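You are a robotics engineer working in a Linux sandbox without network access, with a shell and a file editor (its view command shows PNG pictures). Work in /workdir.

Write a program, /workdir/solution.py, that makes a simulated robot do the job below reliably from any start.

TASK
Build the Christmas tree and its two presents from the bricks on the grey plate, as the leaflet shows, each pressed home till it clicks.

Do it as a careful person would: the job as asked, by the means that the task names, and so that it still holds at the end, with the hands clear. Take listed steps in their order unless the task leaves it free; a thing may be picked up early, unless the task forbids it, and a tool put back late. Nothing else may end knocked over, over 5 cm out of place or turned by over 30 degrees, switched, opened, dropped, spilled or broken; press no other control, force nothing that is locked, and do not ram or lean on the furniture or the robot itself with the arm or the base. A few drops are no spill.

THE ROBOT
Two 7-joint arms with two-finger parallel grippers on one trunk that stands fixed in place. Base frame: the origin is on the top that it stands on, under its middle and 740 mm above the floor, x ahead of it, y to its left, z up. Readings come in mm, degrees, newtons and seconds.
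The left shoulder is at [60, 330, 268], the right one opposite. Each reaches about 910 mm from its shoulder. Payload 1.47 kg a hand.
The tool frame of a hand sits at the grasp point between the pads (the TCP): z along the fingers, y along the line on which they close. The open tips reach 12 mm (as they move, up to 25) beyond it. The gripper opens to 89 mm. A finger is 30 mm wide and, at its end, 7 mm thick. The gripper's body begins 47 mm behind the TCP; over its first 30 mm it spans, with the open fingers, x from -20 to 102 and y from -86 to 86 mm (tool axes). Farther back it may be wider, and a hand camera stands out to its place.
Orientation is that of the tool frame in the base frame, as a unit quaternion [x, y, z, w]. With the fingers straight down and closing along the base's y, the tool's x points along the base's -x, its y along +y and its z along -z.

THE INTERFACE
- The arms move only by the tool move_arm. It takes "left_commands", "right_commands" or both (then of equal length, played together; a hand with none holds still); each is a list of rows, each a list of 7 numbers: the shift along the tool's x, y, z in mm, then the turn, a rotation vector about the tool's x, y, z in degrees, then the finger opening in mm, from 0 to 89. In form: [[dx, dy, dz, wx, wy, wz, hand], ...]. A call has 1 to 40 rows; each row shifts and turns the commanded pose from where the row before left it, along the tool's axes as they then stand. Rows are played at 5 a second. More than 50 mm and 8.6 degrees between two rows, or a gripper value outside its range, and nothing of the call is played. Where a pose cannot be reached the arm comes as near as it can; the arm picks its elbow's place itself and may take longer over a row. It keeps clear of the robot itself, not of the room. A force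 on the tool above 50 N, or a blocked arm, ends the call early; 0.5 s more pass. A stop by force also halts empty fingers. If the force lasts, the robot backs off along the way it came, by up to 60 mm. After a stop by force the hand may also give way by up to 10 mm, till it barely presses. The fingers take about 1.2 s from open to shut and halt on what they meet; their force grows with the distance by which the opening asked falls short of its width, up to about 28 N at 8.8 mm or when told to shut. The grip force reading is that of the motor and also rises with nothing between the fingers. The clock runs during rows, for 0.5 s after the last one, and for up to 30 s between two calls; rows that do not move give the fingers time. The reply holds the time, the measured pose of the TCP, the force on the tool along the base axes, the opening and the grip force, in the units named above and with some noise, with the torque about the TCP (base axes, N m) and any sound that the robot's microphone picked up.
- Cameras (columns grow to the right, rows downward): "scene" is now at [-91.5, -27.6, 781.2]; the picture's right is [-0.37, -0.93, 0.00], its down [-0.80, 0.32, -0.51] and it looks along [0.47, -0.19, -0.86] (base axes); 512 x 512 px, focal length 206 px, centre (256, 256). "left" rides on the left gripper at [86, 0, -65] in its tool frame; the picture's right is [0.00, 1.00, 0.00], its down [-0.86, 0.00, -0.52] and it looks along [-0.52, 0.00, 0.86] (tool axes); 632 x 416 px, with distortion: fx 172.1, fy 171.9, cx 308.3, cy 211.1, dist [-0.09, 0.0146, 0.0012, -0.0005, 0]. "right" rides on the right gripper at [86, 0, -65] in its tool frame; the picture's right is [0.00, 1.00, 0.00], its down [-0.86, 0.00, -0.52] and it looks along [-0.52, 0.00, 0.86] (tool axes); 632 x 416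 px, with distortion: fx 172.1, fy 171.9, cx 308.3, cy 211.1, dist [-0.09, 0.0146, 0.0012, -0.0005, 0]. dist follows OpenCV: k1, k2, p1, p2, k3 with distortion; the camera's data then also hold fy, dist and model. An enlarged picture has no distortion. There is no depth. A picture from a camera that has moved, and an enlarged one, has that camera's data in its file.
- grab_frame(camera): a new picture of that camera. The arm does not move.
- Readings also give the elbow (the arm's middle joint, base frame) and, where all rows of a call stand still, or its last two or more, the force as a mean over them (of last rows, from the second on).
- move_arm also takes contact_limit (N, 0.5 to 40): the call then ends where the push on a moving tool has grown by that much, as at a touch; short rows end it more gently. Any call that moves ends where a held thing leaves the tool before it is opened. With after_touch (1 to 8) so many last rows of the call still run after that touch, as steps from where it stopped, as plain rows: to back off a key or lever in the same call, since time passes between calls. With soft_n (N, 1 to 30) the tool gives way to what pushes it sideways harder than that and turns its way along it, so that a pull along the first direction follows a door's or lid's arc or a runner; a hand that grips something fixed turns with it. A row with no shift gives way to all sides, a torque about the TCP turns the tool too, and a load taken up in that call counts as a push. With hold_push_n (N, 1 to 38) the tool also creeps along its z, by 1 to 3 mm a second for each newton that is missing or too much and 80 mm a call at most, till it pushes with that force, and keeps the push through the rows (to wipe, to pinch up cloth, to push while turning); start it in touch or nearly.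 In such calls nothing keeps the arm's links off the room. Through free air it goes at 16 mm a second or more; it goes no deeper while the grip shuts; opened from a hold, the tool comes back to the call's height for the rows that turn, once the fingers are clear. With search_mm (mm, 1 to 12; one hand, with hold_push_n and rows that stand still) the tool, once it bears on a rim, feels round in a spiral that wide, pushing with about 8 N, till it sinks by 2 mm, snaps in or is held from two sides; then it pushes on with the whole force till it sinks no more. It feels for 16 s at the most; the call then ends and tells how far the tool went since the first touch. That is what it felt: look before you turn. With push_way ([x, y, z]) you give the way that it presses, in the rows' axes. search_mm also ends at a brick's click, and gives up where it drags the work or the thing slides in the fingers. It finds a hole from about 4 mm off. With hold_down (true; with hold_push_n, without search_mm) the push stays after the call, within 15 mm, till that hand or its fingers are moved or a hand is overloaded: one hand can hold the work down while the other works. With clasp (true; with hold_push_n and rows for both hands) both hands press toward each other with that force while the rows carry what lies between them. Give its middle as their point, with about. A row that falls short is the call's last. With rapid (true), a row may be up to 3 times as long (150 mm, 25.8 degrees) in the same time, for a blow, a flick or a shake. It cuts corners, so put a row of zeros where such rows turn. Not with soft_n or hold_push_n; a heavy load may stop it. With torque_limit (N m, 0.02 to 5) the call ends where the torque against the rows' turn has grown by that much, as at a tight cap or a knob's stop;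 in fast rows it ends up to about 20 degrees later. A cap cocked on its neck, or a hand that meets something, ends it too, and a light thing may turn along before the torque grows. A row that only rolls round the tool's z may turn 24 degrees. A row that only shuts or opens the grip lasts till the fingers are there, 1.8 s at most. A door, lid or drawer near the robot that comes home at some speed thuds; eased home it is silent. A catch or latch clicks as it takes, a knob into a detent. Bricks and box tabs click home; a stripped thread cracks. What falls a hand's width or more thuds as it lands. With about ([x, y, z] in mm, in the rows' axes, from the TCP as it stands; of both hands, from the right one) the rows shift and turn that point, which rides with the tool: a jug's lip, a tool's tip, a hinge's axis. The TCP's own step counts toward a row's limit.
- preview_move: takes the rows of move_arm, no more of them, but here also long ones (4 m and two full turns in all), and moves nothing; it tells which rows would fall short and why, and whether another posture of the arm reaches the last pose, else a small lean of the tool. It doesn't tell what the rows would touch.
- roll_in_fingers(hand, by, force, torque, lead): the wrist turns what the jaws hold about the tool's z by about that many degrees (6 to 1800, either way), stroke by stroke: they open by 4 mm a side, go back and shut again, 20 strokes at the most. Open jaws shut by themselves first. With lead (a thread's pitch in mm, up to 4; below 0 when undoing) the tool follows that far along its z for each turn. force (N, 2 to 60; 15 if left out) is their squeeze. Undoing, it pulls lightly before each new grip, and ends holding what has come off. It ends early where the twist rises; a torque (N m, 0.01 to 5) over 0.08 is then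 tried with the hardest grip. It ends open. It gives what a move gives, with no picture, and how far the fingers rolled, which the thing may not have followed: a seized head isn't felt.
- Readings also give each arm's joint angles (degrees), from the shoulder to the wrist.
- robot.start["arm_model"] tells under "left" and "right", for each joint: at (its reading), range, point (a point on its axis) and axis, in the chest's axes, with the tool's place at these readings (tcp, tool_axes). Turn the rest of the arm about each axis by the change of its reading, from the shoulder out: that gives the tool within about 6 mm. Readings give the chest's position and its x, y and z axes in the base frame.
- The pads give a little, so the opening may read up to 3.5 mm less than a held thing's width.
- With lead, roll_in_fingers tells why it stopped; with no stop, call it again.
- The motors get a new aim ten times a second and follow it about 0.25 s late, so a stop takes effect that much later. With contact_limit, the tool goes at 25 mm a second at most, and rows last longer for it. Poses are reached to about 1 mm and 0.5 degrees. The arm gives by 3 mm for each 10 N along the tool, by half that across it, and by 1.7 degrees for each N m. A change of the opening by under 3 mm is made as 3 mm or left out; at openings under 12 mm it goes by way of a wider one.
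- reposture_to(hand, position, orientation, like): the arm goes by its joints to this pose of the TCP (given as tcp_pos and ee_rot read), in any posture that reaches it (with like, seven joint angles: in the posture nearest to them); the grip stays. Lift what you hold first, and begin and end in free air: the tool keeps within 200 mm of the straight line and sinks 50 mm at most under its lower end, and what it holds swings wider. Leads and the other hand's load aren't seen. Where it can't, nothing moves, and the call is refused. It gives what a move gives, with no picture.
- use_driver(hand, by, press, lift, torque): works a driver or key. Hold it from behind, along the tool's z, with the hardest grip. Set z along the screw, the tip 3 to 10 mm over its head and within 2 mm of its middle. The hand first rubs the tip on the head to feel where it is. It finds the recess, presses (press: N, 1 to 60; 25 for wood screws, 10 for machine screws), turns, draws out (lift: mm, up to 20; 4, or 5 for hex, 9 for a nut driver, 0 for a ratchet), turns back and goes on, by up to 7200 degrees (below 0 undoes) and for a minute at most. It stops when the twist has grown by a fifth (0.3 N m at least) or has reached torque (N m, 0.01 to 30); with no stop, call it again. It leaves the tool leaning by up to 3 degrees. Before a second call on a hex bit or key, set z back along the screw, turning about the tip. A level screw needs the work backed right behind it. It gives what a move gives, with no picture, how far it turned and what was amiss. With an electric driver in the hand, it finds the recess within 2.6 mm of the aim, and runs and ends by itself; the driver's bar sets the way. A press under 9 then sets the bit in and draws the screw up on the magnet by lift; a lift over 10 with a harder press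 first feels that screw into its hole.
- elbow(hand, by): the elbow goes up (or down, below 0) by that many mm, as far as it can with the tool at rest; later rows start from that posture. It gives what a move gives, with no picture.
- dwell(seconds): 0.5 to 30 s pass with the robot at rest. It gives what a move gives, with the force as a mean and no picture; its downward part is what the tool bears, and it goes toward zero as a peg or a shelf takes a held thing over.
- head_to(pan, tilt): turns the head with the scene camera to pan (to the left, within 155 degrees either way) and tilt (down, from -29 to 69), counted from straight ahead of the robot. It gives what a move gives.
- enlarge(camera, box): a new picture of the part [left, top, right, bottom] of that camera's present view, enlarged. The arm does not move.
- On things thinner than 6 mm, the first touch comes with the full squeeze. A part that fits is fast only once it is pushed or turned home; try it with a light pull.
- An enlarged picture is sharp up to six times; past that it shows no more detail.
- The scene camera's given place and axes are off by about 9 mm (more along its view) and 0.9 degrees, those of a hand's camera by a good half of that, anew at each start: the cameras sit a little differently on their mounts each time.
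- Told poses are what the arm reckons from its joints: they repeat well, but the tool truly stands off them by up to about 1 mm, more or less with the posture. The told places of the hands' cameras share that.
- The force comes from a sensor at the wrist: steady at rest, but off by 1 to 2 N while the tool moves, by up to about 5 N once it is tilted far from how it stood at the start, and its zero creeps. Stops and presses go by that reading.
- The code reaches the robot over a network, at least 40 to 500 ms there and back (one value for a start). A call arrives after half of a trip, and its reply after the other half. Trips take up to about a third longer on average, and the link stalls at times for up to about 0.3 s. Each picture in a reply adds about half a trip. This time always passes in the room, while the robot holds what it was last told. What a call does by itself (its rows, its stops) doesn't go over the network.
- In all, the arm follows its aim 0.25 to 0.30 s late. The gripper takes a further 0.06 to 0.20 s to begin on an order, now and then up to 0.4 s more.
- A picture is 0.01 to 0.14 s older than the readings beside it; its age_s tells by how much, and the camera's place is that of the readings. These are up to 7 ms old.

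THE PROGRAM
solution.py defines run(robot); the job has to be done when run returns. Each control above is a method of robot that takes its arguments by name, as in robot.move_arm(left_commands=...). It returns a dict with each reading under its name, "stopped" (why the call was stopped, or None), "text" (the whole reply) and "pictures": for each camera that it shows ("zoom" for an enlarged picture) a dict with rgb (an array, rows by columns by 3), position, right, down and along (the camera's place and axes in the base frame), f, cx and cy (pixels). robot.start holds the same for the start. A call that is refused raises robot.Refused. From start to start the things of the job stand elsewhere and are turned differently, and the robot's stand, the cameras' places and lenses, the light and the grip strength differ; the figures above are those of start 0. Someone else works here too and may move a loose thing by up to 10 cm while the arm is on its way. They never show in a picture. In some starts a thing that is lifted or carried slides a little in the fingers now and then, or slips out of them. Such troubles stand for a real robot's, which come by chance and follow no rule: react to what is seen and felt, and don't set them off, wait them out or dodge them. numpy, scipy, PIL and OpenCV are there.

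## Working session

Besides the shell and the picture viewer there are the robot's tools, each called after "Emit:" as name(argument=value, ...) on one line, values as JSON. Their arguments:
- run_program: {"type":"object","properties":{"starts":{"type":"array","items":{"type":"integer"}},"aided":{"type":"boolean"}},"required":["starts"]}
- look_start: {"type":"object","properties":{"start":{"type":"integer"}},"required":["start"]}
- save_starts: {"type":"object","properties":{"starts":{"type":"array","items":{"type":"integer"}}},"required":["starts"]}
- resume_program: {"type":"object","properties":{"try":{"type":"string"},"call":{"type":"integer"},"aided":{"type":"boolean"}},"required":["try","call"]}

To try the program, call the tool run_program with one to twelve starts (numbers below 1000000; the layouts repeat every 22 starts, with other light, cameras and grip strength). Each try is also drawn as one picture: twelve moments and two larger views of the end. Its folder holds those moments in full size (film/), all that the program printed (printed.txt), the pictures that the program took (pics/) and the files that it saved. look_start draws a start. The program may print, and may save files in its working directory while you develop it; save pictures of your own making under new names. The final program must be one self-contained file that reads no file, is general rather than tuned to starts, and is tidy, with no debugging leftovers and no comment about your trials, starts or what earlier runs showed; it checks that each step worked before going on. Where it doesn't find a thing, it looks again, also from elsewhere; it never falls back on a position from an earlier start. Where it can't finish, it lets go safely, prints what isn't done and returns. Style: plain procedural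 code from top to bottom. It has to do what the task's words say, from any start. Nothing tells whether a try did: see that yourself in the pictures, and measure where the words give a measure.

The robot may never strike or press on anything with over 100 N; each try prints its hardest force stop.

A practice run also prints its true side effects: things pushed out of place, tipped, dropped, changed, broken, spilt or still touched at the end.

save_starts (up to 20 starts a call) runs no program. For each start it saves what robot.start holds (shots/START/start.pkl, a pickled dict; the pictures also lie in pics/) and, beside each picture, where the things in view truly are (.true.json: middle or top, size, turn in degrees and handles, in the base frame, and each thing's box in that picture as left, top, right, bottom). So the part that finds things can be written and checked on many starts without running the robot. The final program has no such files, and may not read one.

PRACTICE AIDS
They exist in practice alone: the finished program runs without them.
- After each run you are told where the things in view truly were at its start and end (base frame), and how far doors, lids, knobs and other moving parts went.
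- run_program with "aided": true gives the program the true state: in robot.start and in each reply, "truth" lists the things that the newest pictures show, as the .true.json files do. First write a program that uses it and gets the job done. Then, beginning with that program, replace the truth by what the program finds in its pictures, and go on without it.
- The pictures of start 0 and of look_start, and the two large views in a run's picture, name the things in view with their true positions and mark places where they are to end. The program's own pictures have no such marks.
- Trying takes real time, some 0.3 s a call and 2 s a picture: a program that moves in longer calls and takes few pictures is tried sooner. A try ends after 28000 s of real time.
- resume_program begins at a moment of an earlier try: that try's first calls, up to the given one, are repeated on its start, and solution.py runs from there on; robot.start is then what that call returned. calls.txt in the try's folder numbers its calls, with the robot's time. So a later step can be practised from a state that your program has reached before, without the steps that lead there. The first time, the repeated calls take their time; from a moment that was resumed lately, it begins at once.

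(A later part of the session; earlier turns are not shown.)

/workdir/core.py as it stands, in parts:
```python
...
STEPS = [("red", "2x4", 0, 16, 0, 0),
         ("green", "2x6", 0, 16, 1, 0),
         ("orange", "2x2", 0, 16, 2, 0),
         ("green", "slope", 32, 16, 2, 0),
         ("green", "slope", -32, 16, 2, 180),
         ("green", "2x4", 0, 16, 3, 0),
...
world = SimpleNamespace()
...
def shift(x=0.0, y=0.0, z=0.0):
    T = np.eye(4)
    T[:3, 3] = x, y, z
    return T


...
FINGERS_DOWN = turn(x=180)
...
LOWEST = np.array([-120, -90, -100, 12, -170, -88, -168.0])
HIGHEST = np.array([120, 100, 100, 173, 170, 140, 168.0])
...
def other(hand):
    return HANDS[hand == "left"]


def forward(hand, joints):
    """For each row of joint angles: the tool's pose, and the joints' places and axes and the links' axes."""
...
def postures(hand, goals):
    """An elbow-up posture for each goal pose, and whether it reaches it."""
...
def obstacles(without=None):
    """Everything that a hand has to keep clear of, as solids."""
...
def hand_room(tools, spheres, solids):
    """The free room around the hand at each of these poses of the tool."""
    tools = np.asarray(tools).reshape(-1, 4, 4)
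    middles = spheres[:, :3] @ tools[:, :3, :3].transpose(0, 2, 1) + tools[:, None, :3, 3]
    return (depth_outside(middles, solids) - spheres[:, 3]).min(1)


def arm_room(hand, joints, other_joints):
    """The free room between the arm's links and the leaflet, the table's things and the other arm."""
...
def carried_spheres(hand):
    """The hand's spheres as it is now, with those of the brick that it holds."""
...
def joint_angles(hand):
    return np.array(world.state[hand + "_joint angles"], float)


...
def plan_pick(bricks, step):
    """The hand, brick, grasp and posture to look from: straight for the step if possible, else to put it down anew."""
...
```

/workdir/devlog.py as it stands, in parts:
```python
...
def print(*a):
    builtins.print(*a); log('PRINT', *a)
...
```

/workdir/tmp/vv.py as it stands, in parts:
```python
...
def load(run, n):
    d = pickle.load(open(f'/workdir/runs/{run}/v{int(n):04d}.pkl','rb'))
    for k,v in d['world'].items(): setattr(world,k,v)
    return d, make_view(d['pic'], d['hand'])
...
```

View /workdir/tmp/a.png

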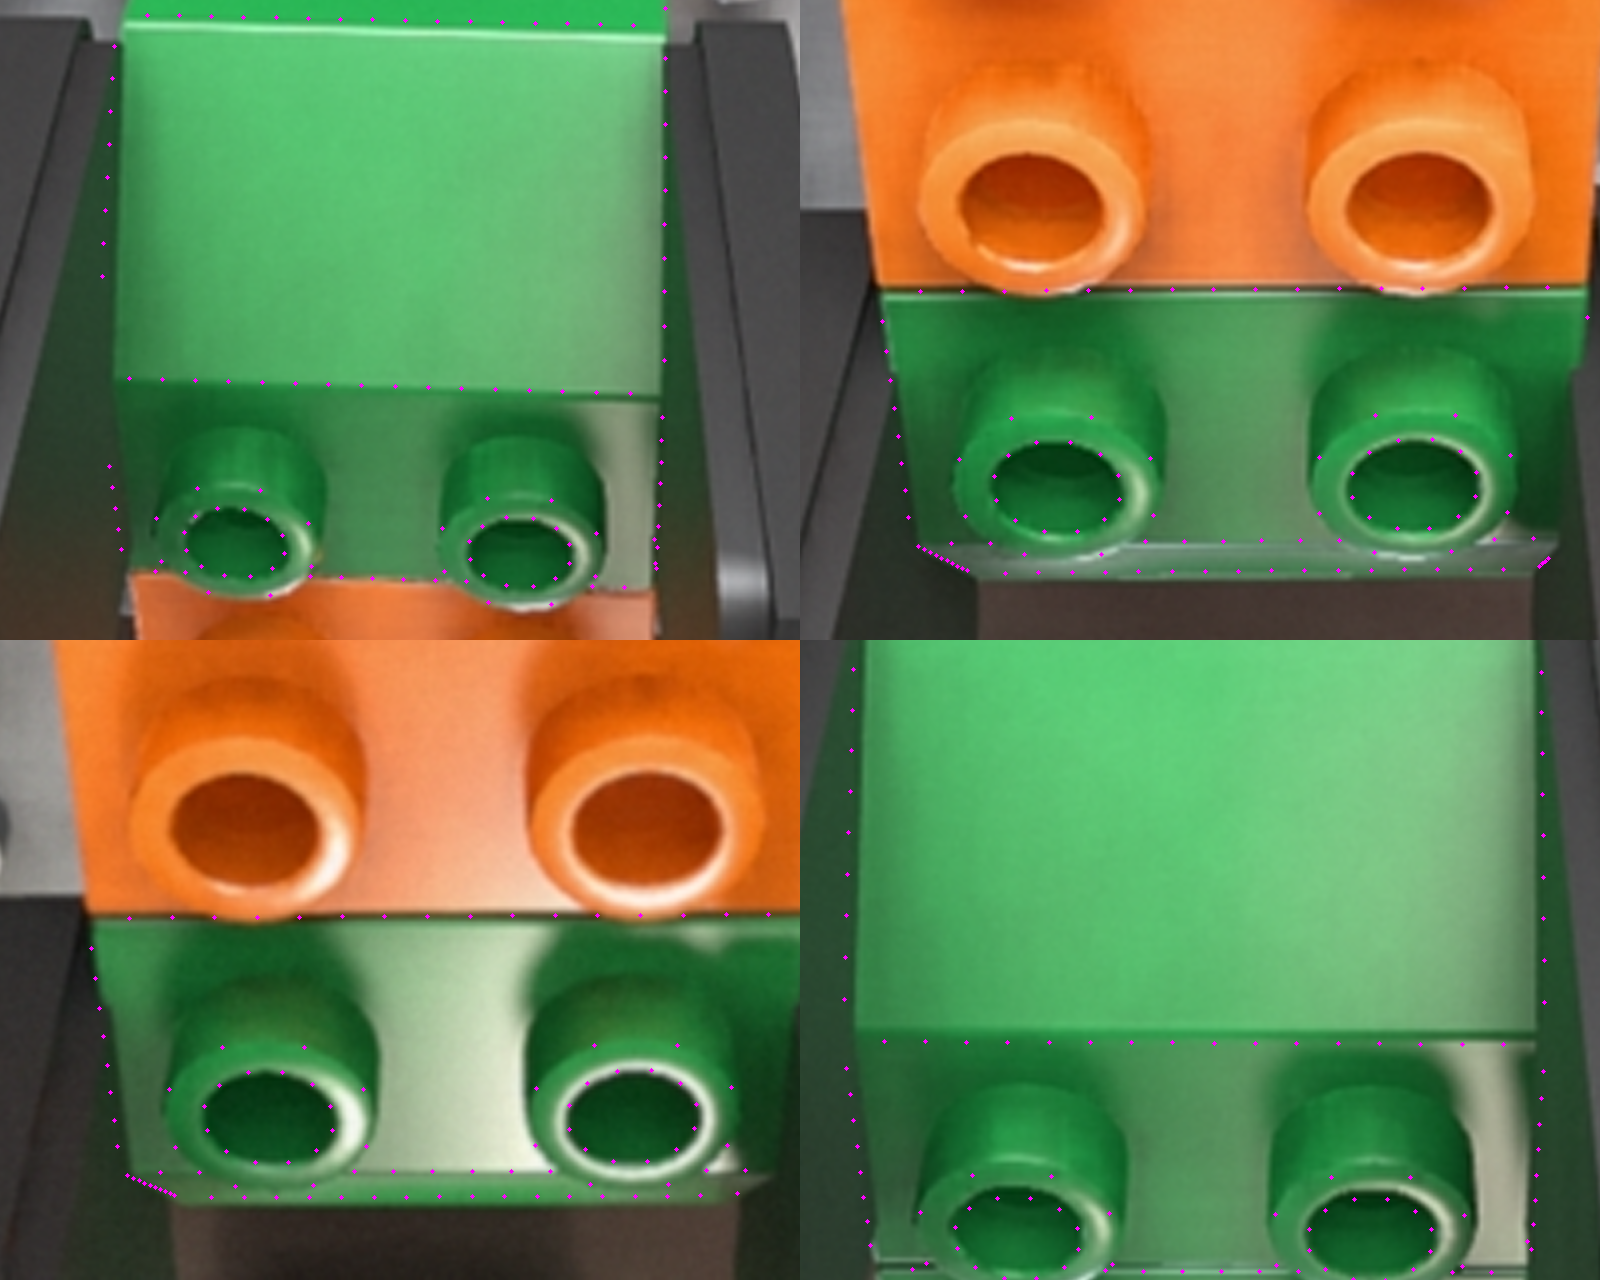

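```bash
cd /workdir && cat > tmp/t11.py <<'EOF'
import sys; sys.path.insert(0,'/workdir/tmp')
from vv import *
np.set_printoptions(precision=1, suppress=True, linewidth=220)
def show(hand,goal):
    start=joint_angles(hand)
    print(start, goal, joint_angles('right'))
    spheres, solids = carried_spheres(hand), obstacles()
    for up_start, up_goal in ((0,0),(10,10),(18,18),(30,30),(45,45)):
        stops = [start]
        for q, up in ((start, up_start), (goal, up_goal)):
            if up: stops.append(np.clip(q - np.multiply(up, [0, 0.6, 0, 0.6, 0, -0.6, 0]), LOWEST, HIGHEST))
        stops.append(goal)
        q = np.concatenate([np.linspace(a, b, int(abs(b - a).max() / 6) + 2) for a, b in zip(stops, stops[1:])])
        print(up_start,up_goal); print(hand_room(forward(hand, q)[0], spheres, solids).round(), arm_room(hand, q, joint_angles(other(hand))).round(),sep='\n')
d,v=load('022_start7',369)
show('left', postures('left', world.plate@shift(0,16,200)@FINGERS_DOWN)[0][0])
d,v=load('022_start7',299)
p=plan_pick([b for b in world.loose if b.kind=='2x2' and b.colour=='green'],STEPS[8])
show('left',p.joints)
EOF
python3 tmp/t11.py
```

```text
[ 78.4  13.3   4.2 131.5   1.6  24.  -11.2] [51.  45.3 -0.  54.  -0.2 80.9 49.4] [-54.5 -25.   -0.1  95.1  -0.2 110.1   0.3]
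0 0
[10. 21. 39. 51. 50. 60. 70. 80. 59. 47. 37. 29. 28. 38.]
[ 19.  -1. -11. -10.   2.  22.  47.  58.  49.  45.  44.  42.  39.  35.]
10 10
[ 10.   0.  -6.  -6.   7.  31.  40.  52.  73. 106. 108. 100. 101. 113. 123. 134. 143. 143.  91.  38.]
[ 19.  -5. -18. -18. -26. -21.  -5.  18.  45.  65.  64.  61.  52.  43.  38.  36.  34.  34.  35.  35.]
18 18
[ 10.  -5. -10. -10.   7.  27.  37.  51.  73. 105. 131. 153. 180. 196. 207. 216. 225. 225. 133.  38.]
[ 19. -14. -25. -25. -21.  -6.  16.  43.  54.  55.  56.  55.  54.  52.  44.  35.  31.  31.  34.  35.]
30 30
[ 10.  -3. -11.  16.  14.  14.  26.  42.  59.  80. 102. 118. 146. 164. 188. 204. 231. 258. 280. 280. 270. 195. 117.  38.]
[ 19. -12. -28.  -8.  26.  26.  36.  47.  62.  68.  61.  54.  48.  43.  42.  41.  40.  37.  34.  34.  32.  33.  35.  35.]
45 45
[ 10.  -5. -10.  14.  36.  69.  69.  88. 105. 121. 135. 148. 158. 177. 196. 214. 228. 240. 251. 261. 261. 286. 279. 225. 133.  38.]
[ 19. -14. -25.  20.  22.  15.  15.  31.  47.  64.  80.  80.  76.  74.  72.  71.  61.  63.  61.  58.  58.  39.  36.  31.  34.  35.]
[ 56.1  28.5   0.2  81.3 -11.4  59.4  46.2] [ 76.5  13.6   0.4 126.2   7.8  28.3 -22.3] [-54.3 -25.1  -0.5  95.1  -0.2 109.9   0.2]
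0 0
[99. 87. 76. 64. 58. 73. 79. 82. 73. 66. 61. 49. 37.]
[40. 44. 46. 49. 51. 52. 54. 44. 30. 19. 12. 10. 13.]
10 10
[ 99. 150. 201. 201. 189. 176. 164. 152. 124.  96.  77.  66.  57.  51.  46.  24.  24.  29.  37.]
[40. 37. 39. 39. 39. 39. 40. 41. 43. 44. 46. 47. 31. 17.  6.  0.  0. -0. 13.]
18 18
[ 99. 191. 239. 239. 219. 200. 178. 149. 121.  94.  79.  66.  56.  48.  42.  22.  22.  25.  37.]
[40. 37. 57. 57. 58. 59. 60. 61. 63. 65. 68. 70. 57. 39. 24. 11. 11.  1. 13.]
30 30
[ 99. 175. 236. 244. 251. 251. 231. 206. 192. 171. 145. 128. 110.  93.  78.  64.  52.  37.  37.  31.  20.  26.  37.]
[40. 35. 50. 58. 59. 59. 66. 67. 67. 68. 68. 67. 66. 66. 66. 64. 60. 56. 56. 33.  2. -1. 13.]
45 45
[ 99. 191. 239. 250. 274. 237. 237. 226. 213. 200. 187. 173. 159. 145. 131. 116. 108.  99.  90.  90.  81.  30.  22.  25.  37.]
[ 40.  37.  57.  54.  71.  89.  89.  94.  99. 101. 101. 101. 100.  98.  89.  80.  70.  61.  51.  51.  61.  50.  11.   1.  13.]
```

```bash
cd /workdir && ls && wc -l src/*.py && cat src/00_head.py src/10_geom.py src/20_arm.py
```

```text
__pycache__
build.py
collect.py
core.py
data
dev.py
devlog.py
exp.py
exphead.py
kin.py
lg.sh
pics
runs
seated.sh
shots
solution.py
src
start0
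tmp
truthw.py
   56 src/00_head.py
  171 src/10_geom.py
  179 src/20_arm.py
   78 src/30_move.py
  150 src/40_see.py
   63 src/42_search.py
  130 src/50_bricks.py
  138 src/55_survey.py
  143 src/60_plan.py
  242 src/70_act.py
   69 src/80_run.py
 1419 total
"""Build the brick Christmas tree and its two presents on the grey plate.

Lengths are in mm and angles in degrees. A pose is a 4 x 4 matrix. A brick's frame sits in the middle
of its underside, with z toward the studs and x along its length (down the slope of a sloped brick).
"""
import itertools
from collections import Counter
from types import SimpleNamespace

import cv2
import numpy as np
from scipy.optimize import least_squares
from scipy.spatial import ConvexHull
from scipy.spatial.transform import Rotation

# ---------------------------------------------------------------- the job

PITCH, HEIGHT, PLATE_HEIGHT, SLOPE_LIP = 16.0, 19.2, 6.4, 6.7
STUD, STUD_RADIUS, HOLE_RADIUS = 4.2, 4.6, 2.86
BOARD, RIM = (330.0, 142.5, 10.0), 6.0  # half its length and width, and its height

# Studs along x and y, and the turn after which the part looks the same again.
KINDS = {"plate": (8, 6, 180), "2x6": (6, 2, 180), "2x4": (4, 2, 180),
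         "2x2": (2, 2, 90), "round": (2, 2, 90), "slope": (2, 2, 360)}

# The leaflet's steps in their order: colour, kind, x, y on the plate, layer, turn.
STEPS = [("red", "2x4", 0, 16, 0, 0),
         ("green", "2x6", 0, 16, 1, 0),
         ("orange", "2x2", 0, 16, 2, 0),
         ("green", "slope", 32, 16, 2, 0),
         ("green", "slope", -32, 16, 2, 180),
         ("green", "2x4", 0, 16, 3, 0),
         ("green", "slope", 16, 16, 4, 0),
         ("green", "slope", -16, 16, 4, 180),
         ("green", "2x2", 0, 16, 5, 0),
         ("yellow", "round", 0, 16, 6, 0),
         ("red", "2x2", 48, -32, 0, 0),
         ("blue", "2x2", -48, -32, 0, 0)]

# Each colour's range of hue, saturation and brightness.
COLOURS = {"red": (-20, 11, 0.42, 1, 0.1, 2), "orange": (11, 29.5, 0.74, 1, 0.15, 2),
           "yellow": (29.5, 60, 0.76, 1, 0.15, 2), "green": (80, 165, 0.27, 1, 0.08, 2),
           "blue": (205, 250, 0.4, 1, 0.12, 2), "grey": (0, 360, 0, 0.19, 0.25, 2),
           "card": (0, 360, 0, 0.3, 0.25, 2), "mat": (0, 360, 0, 0.45, 0, 0.55), "glare": (0, 360, 0, 1, 0.93, 2)}
BRICK_COLOURS = ("red", "orange", "yellow", "green", "blue")

HANDS = ("left", "right")

# What the program knows: the last readings, the cameras' corrections and where things are.
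world = SimpleNamespace()


class Trouble(Exception):
    """A step did not work out as planned."""


# ---------------------------------------------------------------- poses and shapes

def shift(x=0.0, y=0.0, z=0.0):
    T = np.eye(4)
    T[:3, 3] = x, y, z
    return T


def turn(x=0.0, y=0.0, z=0.0):
    """The pose that turns about this rotation vector."""
    T = np.eye(4)
    T[:3, :3] = Rotation.from_rotvec([x, y, z], degrees=True).as_matrix()
    return T


def inverse(T):
    return np.linalg.inv(T)


def apply(T, points):
    return np.asarray(points, float) @ T[:3, :3].T + T[:3, 3]


def twist(T):
    """A pose as six numbers: its shift and its rotation vector."""
    return np.r_[T[:3, 3], Rotation.from_matrix(T[:3, :3]).as_rotvec(degrees=True)]


def untwist(v):
    return shift(*v[:3]) @ turn(*v[3:])


def heading(T):
    return np.degrees(np.arctan2(T[1, 0] - T[0, 1], T[0, 0] + T[1, 1]))


def tilt(T):
    return np.degrees(np.arccos(np.clip(T[2, 2], -1, 1)))


def levelled(T, z):
    """The level pose at this height that has T's place and heading."""
    return shift(T[0, 3], T[1, 3], z) @ turn(z=heading(T))


def apart(A, B):
    """The level distance between two poses."""
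    return np.linalg.norm(A[:2, 3] - B[:2, 3])


FINGERS_DOWN = turn(x=180)
UP = np.array([0.0, 0.0, 1.0])
NOTHING = np.zeros((0, 10, 4))


def box(x0, x1, y0, y1, z0, z1):
    return np.array(list(itertools.product((x0, x1), (y0, y1), (z0, z1))), float)


def circle(radius, z, count):
    a = (np.arange(count) + 0.5) * 2 * np.pi / count
    return np.c_[radius * np.cos(a), radius * np.sin(a), np.full(count, z)]


def solid(corners, grow=0.0):
    """A convex body as a stack of one: ten planes, each negative on the inside."""
    planes = np.unique(np.round(ConvexHull(corners).equations, 5) + 0.0, axis=0)
    return np.resize(planes - [0, 0, 0, grow], (1, 10, 4))


def column(x, y, radius, z0, z1):
    return solid(np.r_[circle(radius, z0, 8), circle(radius, z1, 8)] + [x, y, 0])


def moved(T, solids):
    return solids @ inverse(T)


def outline(corners):
    return list(zip(corners, np.roll(corners, -1, 0)))


def make_shape(lines, loops, solids, spacing=2):
    """A thing as points on its edges, the edges' directions there, and solids that hide them."""
    points = list(loops)
    ways = [np.roll(loop, -1, 0) - np.roll(loop, 1, 0) for loop in loops]
    for p, q in lines:
        count = max(2, round(np.linalg.norm(q - p) / spacing))
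        points.append(p + (q - p) * np.linspace(0, 1, count + 2)[1:-1, None])
        ways.append(np.tile(q - p, (count, 1)))
    ways = np.concatenate(ways)
    return SimpleNamespace(points=np.concatenate(points), ways=ways / np.linalg.norm(ways, axis=1)[:, None],
                           solids=np.concatenate(solids))


def part_shape(kind):
    """The shape of a brick or of the plate, with its outermost corners and the block that it fills."""
    nx, ny, _ = KINDS[kind]
    a, b = nx * PITCH / 2 - 0.13, ny * PITCH / 2 - 0.13
    top = PLATE_HEIGHT if kind == "plate" else HEIGHT
    studs = [np.array([(i - (nx - 1) / 2) * PITCH, (j - (ny - 1) / 2) * PITCH, 0])
             for i in range(1 if kind == "slope" else nx) for j in range(ny)]
    loops = [circle(radius, top + STUD, count) + stud
             for stud in studs for radius, count in ((HOLE_RADIUS, 12), (STUD_RADIUS, 8))]
    if kind == "round":
        corners = np.r_[circle(a, 0, 24), circle(a, top, 24)]
        body, lines = column(0, 0, a, 0, top), []
        loops += [circle(a, 0, 48), circle(a, top, 48)]
    else:
        profile = [(-a, 0), (a, 0), (a, top), (-a, top)]
        if kind == "slope":
            profile[2:3] = [(a, SLOPE_LIP), (0, top)]
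        near, far = (np.array([(x, y, z) for x, z in profile]) for y in (-b, b))
        corners = np.r_[near, far]
        body, lines = solid(corners), [*zip(near, far), *outline(near), *outline(far)]
    if kind == "plate":  # its foot is lost in its own shadow
        lines = [(p, q) for p, q in lines if p[2] and q[2]]
    shape = make_shape(lines, loops, [body] + [column(x, y, STUD_RADIUS, top - 2, top + STUD) for x, y, _ in studs])
    corners = np.concatenate([corners] + [circle(STUD_RADIUS, top + STUD, 6) + stud for stud in studs])
    shape.corners = corners[ConvexHull(corners).vertices]
    shape.half, shape.block = np.array([a, b]), solid(box(-a, a, -b, b, 0, top + STUD))
    return shape


def rectangle(a, b, z):
    return np.array([(-a, -b, z), (a, -b, z), (a, b, z), (-a, b, z)], float)


SHAPES = {kind: part_shape(kind) for kind in KINDS}

# The ways in which each kind can lie, upright first, with the turn after which that looks the same again.
LIES = {kind: [(np.eye(4), KINDS[kind][2]), (turn(x=180), KINDS[kind][2]), (turn(x=90), 360)] for kind in KINDS}
LIES["2x4"].append((turn(y=90), 360))
LIES["2x6"].append((turn(y=90), 360))
LIES["round"].append((turn(x=90) @ turn(z=45), 360))
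LIES["slope"] += [(turn(x=-90), 360), (turn(y=-90), 360), (turn(y=142), 360)]

# The board is seen by the dark mat inside its rim.
BOARD_SOLID = solid(box(-BOARD[0], BOARD[0], -BOARD[1], BOARD[1], 0, BOARD[2]))
SHAPES["board"] = make_shape(outline(rectangle(BOARD[0] - RIM, BOARD[1] - RIM, BOARD[2])), [], [BOARD_SOLID], 10)

# The leaflet is a leaning card, with a foot and a stand behind it. Its y points away from the reader.
CARD = np.array([(-210, -96, 3), (210, -96, 3), (210, 59, 266), (-210, 59, 266)], float)
FOOT = rectangle(210, 96, 2)
STAND = np.array([(x, y, z) for x in (-150, 150) for y, z in ((-90, 0), (96, 0), (50, 245))], float)
LEAFLET_PARTS = [np.r_[CARD, CARD + [0, 3, -1.5]], np.r_[FOOT, FOOT - [0, 0, 2]], STAND]
SHAPES["leaflet"] = make_shape(outline(CARD) + outline(FOOT)[1:], [], [solid(part) for part in LEAFLET_PARTS], 10)


def seat(step):
    """Where a step's brick belongs, in the plate's frame."""
    _, _, x, y, layer, angle = step
    return shift(x, y, PLATE_HEIGHT + layer * HEIGHT) @ turn(z=angle)


def build_parts():
    """The plate and what is built on it, as kinds and poses in the plate's frame."""
    return [("plate", np.eye(4))] + [(step[1], seat(step)) for step in world.built]


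def build_shape():
    """The plate and what is built on it as one shape, without the studs that are covered."""
    parts = [(SHAPES[kind], T) for kind, T in build_parts()]
    points = np.concatenate([apply(T, shape.points) for shape, T in parts])
    ways = np.concatenate([shape.ways @ T[:3, :3].T for shape, T in parts])
    bare = depth_outside(points, np.concatenate([moved(T, shape.solids[:1]) for shape, T in parts])) > -1
    return SimpleNamespace(points=points[bare], ways=ways[bare],
                           solids=np.concatenate([moved(T, shape.solids) for shape, T in parts]),
                           corners=np.concatenate([apply(T, shape.corners) for shape, T in parts]))


# ---------------------------------------------------------------- the arms' kinematics and room

SHOULDERS = {"left": np.array([60.0, 330, 268]), "right": np.array([60.0, -330, 268])}
MIRROR = {"left": -1, "right": 1}
LINKS = np.array([(0, 0, 0), (0, 0, 293), (52.5, 0, 0), (-77.5, 0, 342.5), (0, 0, 0), (-76, 0, 97), (0, 0, 149.8)])
LOWEST = np.array([-120, -90, -100, 12, -170, -88, -168.0])
HIGHEST = np.array([120, 100, 100, 173, 170, 140, 168.0])

HEAD_POLE = column(-45, 0, 75, 0, 900)
PARKED = np.array([-55, -25, 0, 95, 0, 110, 0.0])

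# Spheres that cover the right arm: the link, the middle in that link's frame, the radius.
ARM_SPHERES = np.array([(1, 0, 80, 0, 56), (1, 0, 85, 60, 54), (1, 0, 70, 120, 58), (1, 0, 10, 165, 58),
                        (2, 15, 0, -58, 60), (3, 0, 0, 0, 62), (3, 0, -70, 0, 60), (3, -35, -75, 55, 56),
                        (3, -70, -45, 110, 58), (3, -77, 0, 160, 52), (4, 0, 0, -130, 48), (4, 0, -35, -80, 48),
                        (4, 0, -60, -40, 48), (4, 0, -55, 0, 52), (5, 0, 5, 0, 52), (5, -60, 0, 10, 56),
                        (5, -76, 0, 65, 46)], float)


def other(hand):
    return HANDS[hand == "left"]


def forward(hand, joints):
    """For each row of joint angles: the tool's pose, and the joints' places and axes and the links' axes."""
    q = np.radians(np.atleast_2d(joints))
    R = np.tile(np.eye(3), (len(q), 1, 1))
    p = np.tile(SHOULDERS[hand], (len(q), 1))
    places, axes, frames = [], [], []
    for i, link in enumerate(LINKS):
        axis = np.array([0, 1, 0]) if i % 2 else np.array([0, 0, MIRROR[hand]])
        places.append(p)
        axes.append(R @ axis)
        R = R @ Rotation.from_rotvec(q[:, i, None] * axis).as_matrix()
        frames.append(R)
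        p = p + R @ link
    T = np.tile(np.eye(4), (len(q), 1, 1))
    T[:, :3, :3], T[:, :3, 3] = R * [-1, -1, 1], p
    return T, np.stack(places, 1), np.stack(axes, 1), np.stack(frames, 1)


def solve_joints(hand, goals, joints, rounds=30):
    """Joint angles near the given ones for each goal pose, and whether they reach it."""
    q = np.array(np.atleast_2d(joints), float)
    ease = np.array([1, 1, 0.3, 1, 1, 1, 1])
    for _ in range(rounds):
        T, places, axes, _ = forward(hand, q)
        miss = np.c_[(goals[..., :3, 3] - T[:, :3, 3]) / 300,
                     Rotation.from_matrix(goals[..., :3, :3] @ T[:, :3, :3].transpose(0, 2, 1)).as_rotvec()]
        size = np.linalg.norm(miss, axis=1)
        if size.max() < 1e-4:
            break
        miss /= np.maximum(1, size / 0.4)[:, None]
        free = ease * np.where((q <= LOWEST) | (q >= HIGHEST), 0.1, 1)
        J = np.concatenate([np.cross(axes, T[:, None, :3, 3] - places) / 300, axes], 2) * free[..., None]
        step = J @ np.linalg.solve(J.transpose(0, 2, 1) @ J + 5e-4 * np.eye(6), miss[..., None])
        q = np.clip(q + np.degrees(free * step[..., 0]), LOWEST, HIGHEST)
    return q, size < 2e-3


def postures(hand, goals):
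    """An elbow-up posture for each goal pose, and whether it reaches it."""
    goals = np.asarray(goals).reshape(-1, 4, 4)
    wrist = goals[:, :3, 3] - 247 * goals[:, :3, 2] - SHOULDERS[hand]
    q = np.tile([0, 10, 0, 115, 0, 55, 0.0], (len(goals), 1))
    q[:, 0] = MIRROR[hand] * np.degrees(np.arctan2(wrist[:, 1], wrist[:, 0]))
    roll = inverse(forward(hand, q)[0]) @ goals
    q[:, 6] = MIRROR[hand] * np.degrees(np.arctan2(roll[:, 1, 0] - roll[:, 0, 1], roll[:, 0, 0] + roll[:, 1, 1]))
    return solve_joints(hand, goals, np.clip(q, LOWEST, HIGHEST))


def tip_reach(gap):
    """How far the finger tips stand beyond the tool point at this opening."""
    return np.sqrt(55 ** 2 - (gap / 2 - 9.5) ** 2) - 30


def hand_spheres(gap):
    """Spheres (x, y, z, radius) that cover the fingers, the gripper's body and its camera."""
    y, z = gap / 2, tip_reach(gap)
    finger = [(x, y + dy, z - dz, 0) for x in (-16, -8, 0, 8, 16) for dy in (0, 7) for dz in (0, 14)]
    finger += [(x, y + 14, z - 10, 0) for x in (-7, 7)] + [(x, y + 4, z - 30, 4) for x in (-12, 12)]
    finger += [(0, y + 12, z - 46, 13), (0, y + 26, z - 60, 11), (0, y * 0.7 + 44, z - 72, 12),
               (0, 32, -70, 27), (0, 22, -105, 34), (0, 12, -148, 44)]
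    body = [(0, 0, -70, 27), (94, 0, -80, 20), (65, 0, -105, 10), (-45, 0, -103, 24)]
    return np.r_[finger, np.multiply(finger, [1, -1, 1, 1]), body]


def arm_spheres(hand, joints):
    _, places, _, frames = forward(hand, joints)
    link = ARM_SPHERES[:, 0].astype(int)
    middles = ARM_SPHERES[:, 1:4] * [1, MIRROR[hand], 1]
    return places[:, link] + np.einsum("nsij,sj->nsi", frames[:, link], middles), ARM_SPHERES[:, 4]


def depth_outside(points, solids):
    """How far each point lies outside the nearest solid."""
    planes = solids.reshape(-1, 4)
    outside = points @ planes[:, :3].T + planes[:, 3]
    return outside.reshape(*points.shape[:-1], *solids.shape[:2]).max(-1).min(-1)


def obstacles(without=None):
    """Everything that a hand has to keep clear of, as solids."""
    solids = [solid(box(-2000, 2000, -2000, 2000, -500, 0)), HEAD_POLE]
    solids += [column(x, y, 78, 0, 335) for x, y, _ in SHOULDERS.values()]
    solids += [moved(world.leaflet, solid(part, 10)) for part in LEAFLET_PARTS]
    solids.append(moved(world.board, BOARD_SOLID))
    solids += [moved(world.plate @ T, SHAPES[kind].block) for kind, T in build_parts()]
    solids += [moved(b.pose, SHAPES[b.kind].block) for b in world.loose if b is not without]
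    return np.concatenate(solids)


def hand_room(tools, spheres, solids):
    """The free room around the hand at each of these poses of the tool."""
    tools = np.asarray(tools).reshape(-1, 4, 4)
    middles = spheres[:, :3] @ tools[:, :3, :3].transpose(0, 2, 1) + tools[:, None, :3, 3]
    return (depth_outside(middles, solids) - spheres[:, 3]).min(1)


def arm_room(hand, joints, other_joints):
    """The free room between the arm's links and the leaflet, the table's things and the other arm."""
    middles, radii = arm_spheres(hand, joints)
    solids = [solid(box(-2000, 2000, -2000, 2000, -500, 40)), HEAD_POLE]
    solids += [moved(world.leaflet, solid(part)) for part in LEAFLET_PARTS]
    solids += [moved(world.plate @ T, SHAPES[kind].block) for kind, T in build_parts()]
    room = depth_outside(middles, np.concatenate(solids)) - radii
    room[:, :2] += 25  # the shoulder only turns on the spot and needs less margin
    theirs, their_radii = arm_spheres(other(hand), other_joints)
    theirs = np.r_[theirs[0], apply(forward(other(hand), other_joints)[0][0], [(0, 0, -110), (30, 0, -40)])]
    between = np.linalg.norm(middles[:, :, None] - theirs, axis=3) - radii[:, None] - np.r_[their_radii, 70, 90]
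    return np.minimum(room.min(1), between.min((1, 2)) - 25)


def reachable(hand, tools, spheres, margin, without=None):
    """A posture for each pose of the tool, and whether the arm can take it with this much room round the hand."""
    tools = np.reshape(tools, (-1, 4, 4))
    joints, fine = np.zeros((len(tools), 7)), hand_room(tools, spheres, obstacles(without)) > margin
    if fine.any():
        q, reached = postures(hand, tools[fine])
        joints[fine] = q
        fine[fine] = reached & (np.minimum(q - LOWEST, HIGHEST - q).min(1) > 3) & (arm_room(hand, q, PARKED) > 10)
    return joints, fine


def carried_spheres(hand):
    """The hand's spheres as it is now, with those of the brick that it holds."""
    spheres = hand_spheres(world.state[hand + "_finger_gap"])
    held = world.held[hand]
    if held:
        a, b = SHAPES[held.kind].half
        points = [(x, y, 0) for x in np.linspace(-a, a, 7) for y in (-b, 0, b)]
        spheres = np.r_[spheres, np.c_[apply(held.grip, points), np.zeros(len(points))]]
    return spheres


def plan_path(hand, goal):
    """Postures to pass through on the way to this one, with the arm raised as far as needed."""
    start = joint_angles(hand)
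    spheres, solids = carried_spheres(hand), obstacles()
    best = None
    for up_start, up_goal in sorted(itertools.product((0, 5, 10, 18, 30, 45), repeat=2), key=sum):
        stops = [start]
        for q, up in ((start, up_start), (goal, up_goal)):
            if up:
                stops.append(np.clip(q - np.multiply(up, [0, 0.6, 0, 0.6, 0, -0.6, 0]), LOWEST, HIGHEST))
        stops.append(goal)
        q = np.concatenate([np.linspace(a, b, int(abs(b - a).max() / 3) + 2) for a, b in zip(stops, stops[1:])])
        room = np.minimum(hand_room(forward(hand, q)[0], spheres, solids),
                          arm_room(hand, q, joint_angles(other(hand))) - 10)
        spare = room.min() - min(15, room[0] - 2, room[-1] - 2)
        if spare >= 0:
            return stops[1:]
        if room.min() > 2 and (best is None or room.min() > best[0]):
            best = room.min(), stops[1:]
    if best is None:
        raise Trouble("there is no clear way for the arm")
    return best[1]
```

```bash
cd /workdir && cat src/30_move.py src/40_see.py src/42_search.py
```

```text
# ---------------------------------------------------------------- moving

def tool_pose(hand):
    T = shift(*world.state[hand + "_tcp_pos"])
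    T[:3, :3] = Rotation.from_quat(world.state[hand + "_ee_rot"]).as_matrix()
    return T


def joint_angles(hand):
    return np.array(world.state[hand + "_joint angles"], float)


def play(hand, rows, **options):
    """Play rows of shifts and turns at the hand's present opening. Returns why they were stopped, if they were."""
    commands = [[float(v) for v in row] + [float(world.gap[hand])] for row in rows]
    world.state = world.robot.move_arm(**{hand + "_commands": commands}, **options)
    for row in rows:
        world.aim[hand] = world.aim[hand] @ untwist(row)
    if world.state["stopped"] or np.abs(twist(inverse(world.aim[hand]) @ tool_pose(hand))).max() > 3:
        world.aim[hand] = tool_pose(hand)
    return world.state["stopped"]


def rows_between(start, goal, step=25):
    """Rows that take the tool along a straight line."""
    way = twist(inverse(start) @ goal)
    count = int(max(np.linalg.norm(way[:3]) / step, np.linalg.norm(way[3:]) / 6)) + 1
    return [np.r_[turn(*(-way[3:] * i / count))[:3, :3] @ way[:3], way[3:]] / count for i in range(count)]


def move_straight(hand, goal, step=25, **options):
    return play(hand, rows_between(world.aim[hand], goal, step), **options)


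def set_gap(hand, gap):
    if gap != world.gap[hand]:
        world.gap[hand] = gap
        play(hand, [np.zeros(6)])


def aim_at(hand, T, joints):
    """Send the arm to a pose by its joints."""
    world.state = world.robot.reposture_to(hand=hand, position=T[:3, 3].tolist(), like=joints.tolist(),
                                           orientation=Rotation.from_matrix(T[:3, :3]).as_quat().tolist())
    world.aim[hand] = tool_pose(hand) if world.state["stopped"] else T


def relax(hand):
    """Take any load off the arm by aiming it at where it is."""
    aim_at(hand, tool_pose(hand), joint_angles(hand))


def swing(hand, goal):
    """Go to a posture by the joints, in legs so short that the tool stays near a straight line."""
    start = joint_angles(hand)
    way = forward(hand, np.linspace(start, goal, 9))[0]
    places = way[:, :3, 3]
    stray = np.linalg.norm(places - np.linspace(places[0], places[-1], 9), axis=1).max()
    if stray > 110 or places[:, 2].min() < min(places[0, 2], places[-1, 2]) - 25:
        swing(hand, (start + goal) / 2)
        swing(hand, goal)
        return
    aim_at(hand, way[-1], goal)
    if world.state["stopped"] or np.linalg.norm(tool_pose(hand)[:3, 3] - places[-1]) > 8:
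        raise Trouble(f"the arm did not arrive: {world.state['stopped']}")


def travel(hand, goal):
    """Take the arm to a posture along a clear path."""
    for stop in plan_path(hand, goal):
        swing(hand, stop)


def park(hand):
    if np.abs(joint_angles(hand) - PARKED).max() > 15:
        travel(hand, PARKED)


# ---------------------------------------------------------------- pictures and edge fits

def told_pose(picture):
    T = shift(*picture["position"])
    T[:3, :3] = Rotation.from_matrix(np.c_[picture["right"], picture["down"], picture["along"]]).as_matrix()
    return T


def hand_solids(gap):
    """The fingers and the gripper's body as they hide things from the hand's camera."""
    y, z = gap / 2, tip_reach(gap)
    finger = np.r_[box(-17, 17, y, y + 8, z - 42, z + 0.5), box(-9, 9, y, y + 16, z - 42, z - 8)]
    link = np.r_[box(-13, 13, y, y + 26, z - 45, z - 35), box(-13, 13, 10, 85, -62, -60)]
    parts = [part * [1, side, 1] for part in (finger, link) for side in (1, -1)]
    return np.concatenate([solid(part) for part in parts + [box(-38, 38, -56, 56, -150, -44)]])


def make_view(picture, camera):
    """A picture with its camera's corrected pose, its colour gradients and what the hand hides in it."""
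    smooth = cv2.GaussianBlur(picture["rgb"].astype(np.float32), (0, 0), 0.9)
    gx, gy = (cv2.Sobel(smooth, cv2.CV_32F, dx, 1 - dx, scale=1 / 8) for dx in (1, 0))
    level = (cv2.GaussianBlur(smooth.max(2), (0, 0), 3) + 40) / 170
    tensor = np.dstack([(gx * gx).sum(2), (gx * gy).sum(2), (gy * gy).sum(2)]) / level[..., None] ** 2
    tool, told, hiding = None, told_pose(picture), NOTHING
    if camera in HANDS:
        tool = tool_pose(camera)
        told, hiding = tool @ world.mount[camera], moved(tool, hand_solids(world.state[camera + "_finger_gap"]))
    return SimpleNamespace(smooth=smooth, tensor=tensor, f=picture["f"], tool=tool, hiding=hiding,
                           centre=np.array([picture["cx"], picture["cy"]]) - 0.5, size=np.array(smooth.shape[1::-1]),
                           told=told, pose=told @ world.correction[camera])


def look(hand, points):
    """An enlarged view from a hand's camera that takes in these points."""
    lens = world.lenses[hand]
    size = np.array(lens["rgb"].shape[1::-1])
    p = apply(inverse(tool_pose(hand) @ world.mount[hand] @ world.correction[hand]), points)
    p = np.c_[np.clip(p[:, :2] / np.maximum(p[:, 2:], 10), -2.5, 2.5), np.ones(len(p))]
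    matrix = np.array([[lens["f"], 0, lens["cx"]], [0, lens["fy"], lens["cy"]], [0, 0, 1]])
    pixels = cv2.projectPoints(p, np.zeros(3), np.zeros(3), matrix, np.array(lens["dist"]))[0][:, 0]
    low, high = np.clip([pixels.min(0), pixels.max(0)], 0, size)
    half = size * np.clip(((high - low) / size).max(), 1 / 6, 1) / 2
    centre = np.clip((low + high) / 2, half, size - half)
    reply = world.robot.enlarge(camera=hand, box=[round(v) for v in (*(centre - half), *(centre + half))])
    return make_view(reply["pictures"]["zoom"], hand)


def around(place, radius, height=25):
    """Points that mark out the room around a place."""
    return np.r_[circle(radius, -height / 2, 8), circle(radius, height / 2, 8)] + place


def project(view, points):
    p = apply(inverse(view.pose), points)
    return view.f * p[..., :2] / np.maximum(p[..., 2:], 1) + view.centre


def on_level(view, pixels, z):
    """The points at this height that these pixels show."""
    rays = np.insert((np.asarray(pixels) - view.centre) / view.f, 2, 1, axis=-1) @ view.pose[:3, :3].T
    return view.pose[:3, 3] + rays * (z - view.pose[2, 3]) / np.minimum(rays[..., 2:], -1e-3)


def pixels_per_mm(view, T):
    return view.f / max((inverse(view.pose) @ T)[2, 3], 30)


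def in_picture(view, pixels, margin=3):
    return ((pixels > margin) & (pixels < view.size - 1 - margin)).all(-1)


def hidden(points, eye, solids):
    """Which points the solids hide from the eye."""
    planes = solids.reshape(-1, 4).astype(np.float32)
    here = (points.astype(np.float32) @ planes[:, :3].T + planes[:, 3] + 0.2).reshape(len(points), len(solids), 10)
    there = (planes[:, :3] @ eye + planes[:, 3] + 0.2).astype(np.float32).reshape(-1, 10)
    crossing = here / (here - there + 1e-6)
    enter = np.where(here > 0, np.where(there < 0, crossing, 2), 0).max(2)
    leave = np.where((here <= 0) & (there > 0), crossing, 1).min(2)
    return (enter < leave).any(1)


def seen_edges(view, shape, T, others=NOTHING, most=1200):
    """The shape's edge points and directions that the camera can see with the shape at this pose."""
    pick = np.linspace(0, len(shape.points) - 1, min(most, len(shape.points))).astype(int)
    pick = pick[in_picture(view, project(view, apply(T, shape.points[pick])))]
    solids = np.r_[shape.solids, view.hiding @ T, others @ T]
    pick = pick[~hidden(shape.points[pick], apply(inverse(T), view.pose[:3, 3]), solids)]
    return shape.points[pick], shape.ways[pick]


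def edge_normals(view, T, points, ways):
    pixels = project(view, apply(T, points))
    along = project(view, apply(T, points + 0.1 * ways)) - pixels
    return pixels, along[:, ::-1] * [1, -1] / (np.linalg.norm(along, axis=1)[:, None] + 1e-9)


def edge_strength(tensor, nx, ny):
    """How strongly the colour changes across a line with this normal, less the change along it."""
    across = tensor[..., 0] * nx ** 2 + 2 * tensor[..., 1] * nx * ny + tensor[..., 2] * ny ** 2
    return np.sqrt(np.maximum(across - 3 * (tensor[..., 0] + tensor[..., 2] - across), 0))


def nearest_edges(view, pixels, normals, reach):
    """For each pixel: how far along its normal the likeliest edge lies, and how clear that is (0 to 1)."""
    steps = np.arange(-int(reach) - 2, int(reach) + 3)
    samples = (pixels[:, None] + normals[:, None] * steps[:, None]).astype(np.float32)
    tensor = cv2.remap(view.tensor, samples[..., 0], samples[..., 1], cv2.INTER_LINEAR)
    strength = edge_strength(tensor, normals[:, :1], normals[:, 1:])
    before, here, after = strength[:, :-2], strength[:, 1:-1], strength[:, 2:]
    offset = steps[1:-1] + 0.5 * (after - before) / np.maximum(2 * here - before - after, 1e-3)
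    clear = here ** 2 / (here ** 2 + 3.0 ** 2) * ((here >= before) & (here > after))
    best = np.argmax(clear * here ** 0.3 * np.exp(-np.minimum((offset / reach) ** 2, 30)), axis=1)
    rows = np.arange(len(best))
    return np.clip(offset[rows, best], -reach - 2, reach + 2), clear[rows, best]


def fit_edges(view, shape, T, freedom, reach, others=NOTHING):
    """Move a shape from this pose until its edges lie on the picture's. Returns the pose and the match.

    freedom tells how far it may be off along and about its own axes; reach, how far to look for edges.
    """
    start, scale = T, pixels_per_mm(view, T)
    stiffness = np.diag(1 / np.square(freedom))
    for round_, radius in enumerate(np.geomspace(max(reach * scale, 2), 1.5, 10)):
        if round_ % 4 == 0:
            points, ways = seen_edges(view, shape, T, others)
            if len(points) < 20:
                return T, 0.0
        pixels, normals = edge_normals(view, T, points, ways)
        offset, clear = nearest_edges(view, pixels, normals, radius)
        in_camera = inverse(view.pose) @ T
        p = apply(in_camera, points)
        pull = np.c_[normals, -(normals * p[:, :2]).sum(1) / p[:, 2]] * view.f / p[:, 2:] @ in_camera[:3, :3]
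        J = np.c_[pull, np.radians(np.cross(points, pull))]
        drift, step = twist(inverse(start) @ T), np.zeros(6)
        for _ in range(3):
            weight = clear / (1 + ((offset - J @ step) / (0.5 * radius)) ** 2) / radius ** 2
            step = np.linalg.solve(J.T * weight @ J + stiffness, J.T @ (weight * offset) - stiffness @ drift)
        T = T @ untwist(step)
    return T, edge_match(view, T, points, ways)


def edge_match(view, T, points, ways):
    """The share of these edge points that lie on an edge of the picture."""
    tolerance = max(1.2, 0.3 * pixels_per_mm(view, T))
    offset, clear = nearest_edges(view, *edge_normals(view, T, points, ways), tolerance)
    return float(np.mean(clear * np.exp(-0.5 * (offset / tolerance) ** 2)))


# ---------------------------------------------------------------- searching a picture

def colour_mask(view, colour):
    first, last, palest, fullest, darkest, brightest = COLOURS[colour]
    hue, saturation, value = cv2.split(cv2.cvtColor(view.smooth / 255, cv2.COLOR_RGB2HSV))
    return (((hue - first) % 360 <= last - first) & (palest <= saturation) & (saturation <= fullest)
            & (darkest <= value) & (value <= brightest)).astype(np.uint8)


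def disc(radius):
    return cv2.getStructuringElement(cv2.MORPH_ELLIPSE, (2 * max(1, round(radius)) + 1,) * 2)


def silhouette(view, corners):
    """The pixels that a convex thing with these corners covers."""
    mask = np.zeros(view.size[::-1], np.uint8)
    cv2.fillConvexPoly(mask, cv2.convexHull(np.clip(project(view, corners), -9999, 9999).astype(np.int32)), 1)
    return mask


def evidence(view, spread):
    """For eight directions: how clearly an edge of that direction passes within spread pixels of each pixel."""
    maps = []
    for angle in np.arange(8) * np.pi / 8:
        strength = edge_strength(view.tensor, float(np.cos(angle)), float(np.sin(angle))) ** 2
        maps.append(cv2.GaussianBlur(cv2.dilate(strength / (strength + 5.0 ** 2), disc(spread)), (0, 0), spread / 2))
    return np.stack(maps)


def search(view, shape, poses, offsets, maps, mask):
    """For each pose, the offset at which the shape best matches the edges and the mask. Best first."""
    def lookup(points):
        pixels = project(view, apply(T, points) + offsets[:, None])
        x, y = np.clip(pixels + 0.5, 0, view.size - 1).astype(int).transpose(2, 0, 1)
        return y, x

    found = []
    for T in poses:
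        points, ways = seen_edges(view, shape, T, most=150)
        if len(points) < 20:
            continue
        normals = edge_normals(view, T, points, ways)[1]
        sector = np.round(np.arctan2(normals[:, 1], normals[:, 0]) * 8 / np.pi).astype(int) % 8
        inner = 0.8 * points[::3] + 0.2 * points.mean(0)
        scores = maps[(sector, *lookup(points))].mean(1) + 0.5 * mask[lookup(inner)].mean(1)
        found.append((scores.max(), shift(*offsets[scores.argmax()]) @ T))
    return sorted(found, key=lambda item: -item[0])


def grid(half_x, half_y, step):
    x, y = (np.arange(-(half // step), half // step + 1) * step for half in (half_x, half_y))
    return np.array(list(itertools.product(x, y, [0])), float)


def best_fit(view, shape, found, freedom, reach, others=NOTHING):
    """The best of the edge fits from the search's first few poses."""
    if not found:
        return None, 0.0
    fits = [fit_edges(view, shape, T, freedom, reach, others) for _, T in found[:5]]
    fits.append(fit_edges(view, shape, max(fits, key=lambda fit: fit[1])[0], freedom, reach, others))
    return max(fits, key=lambda fit: fit[1])
```

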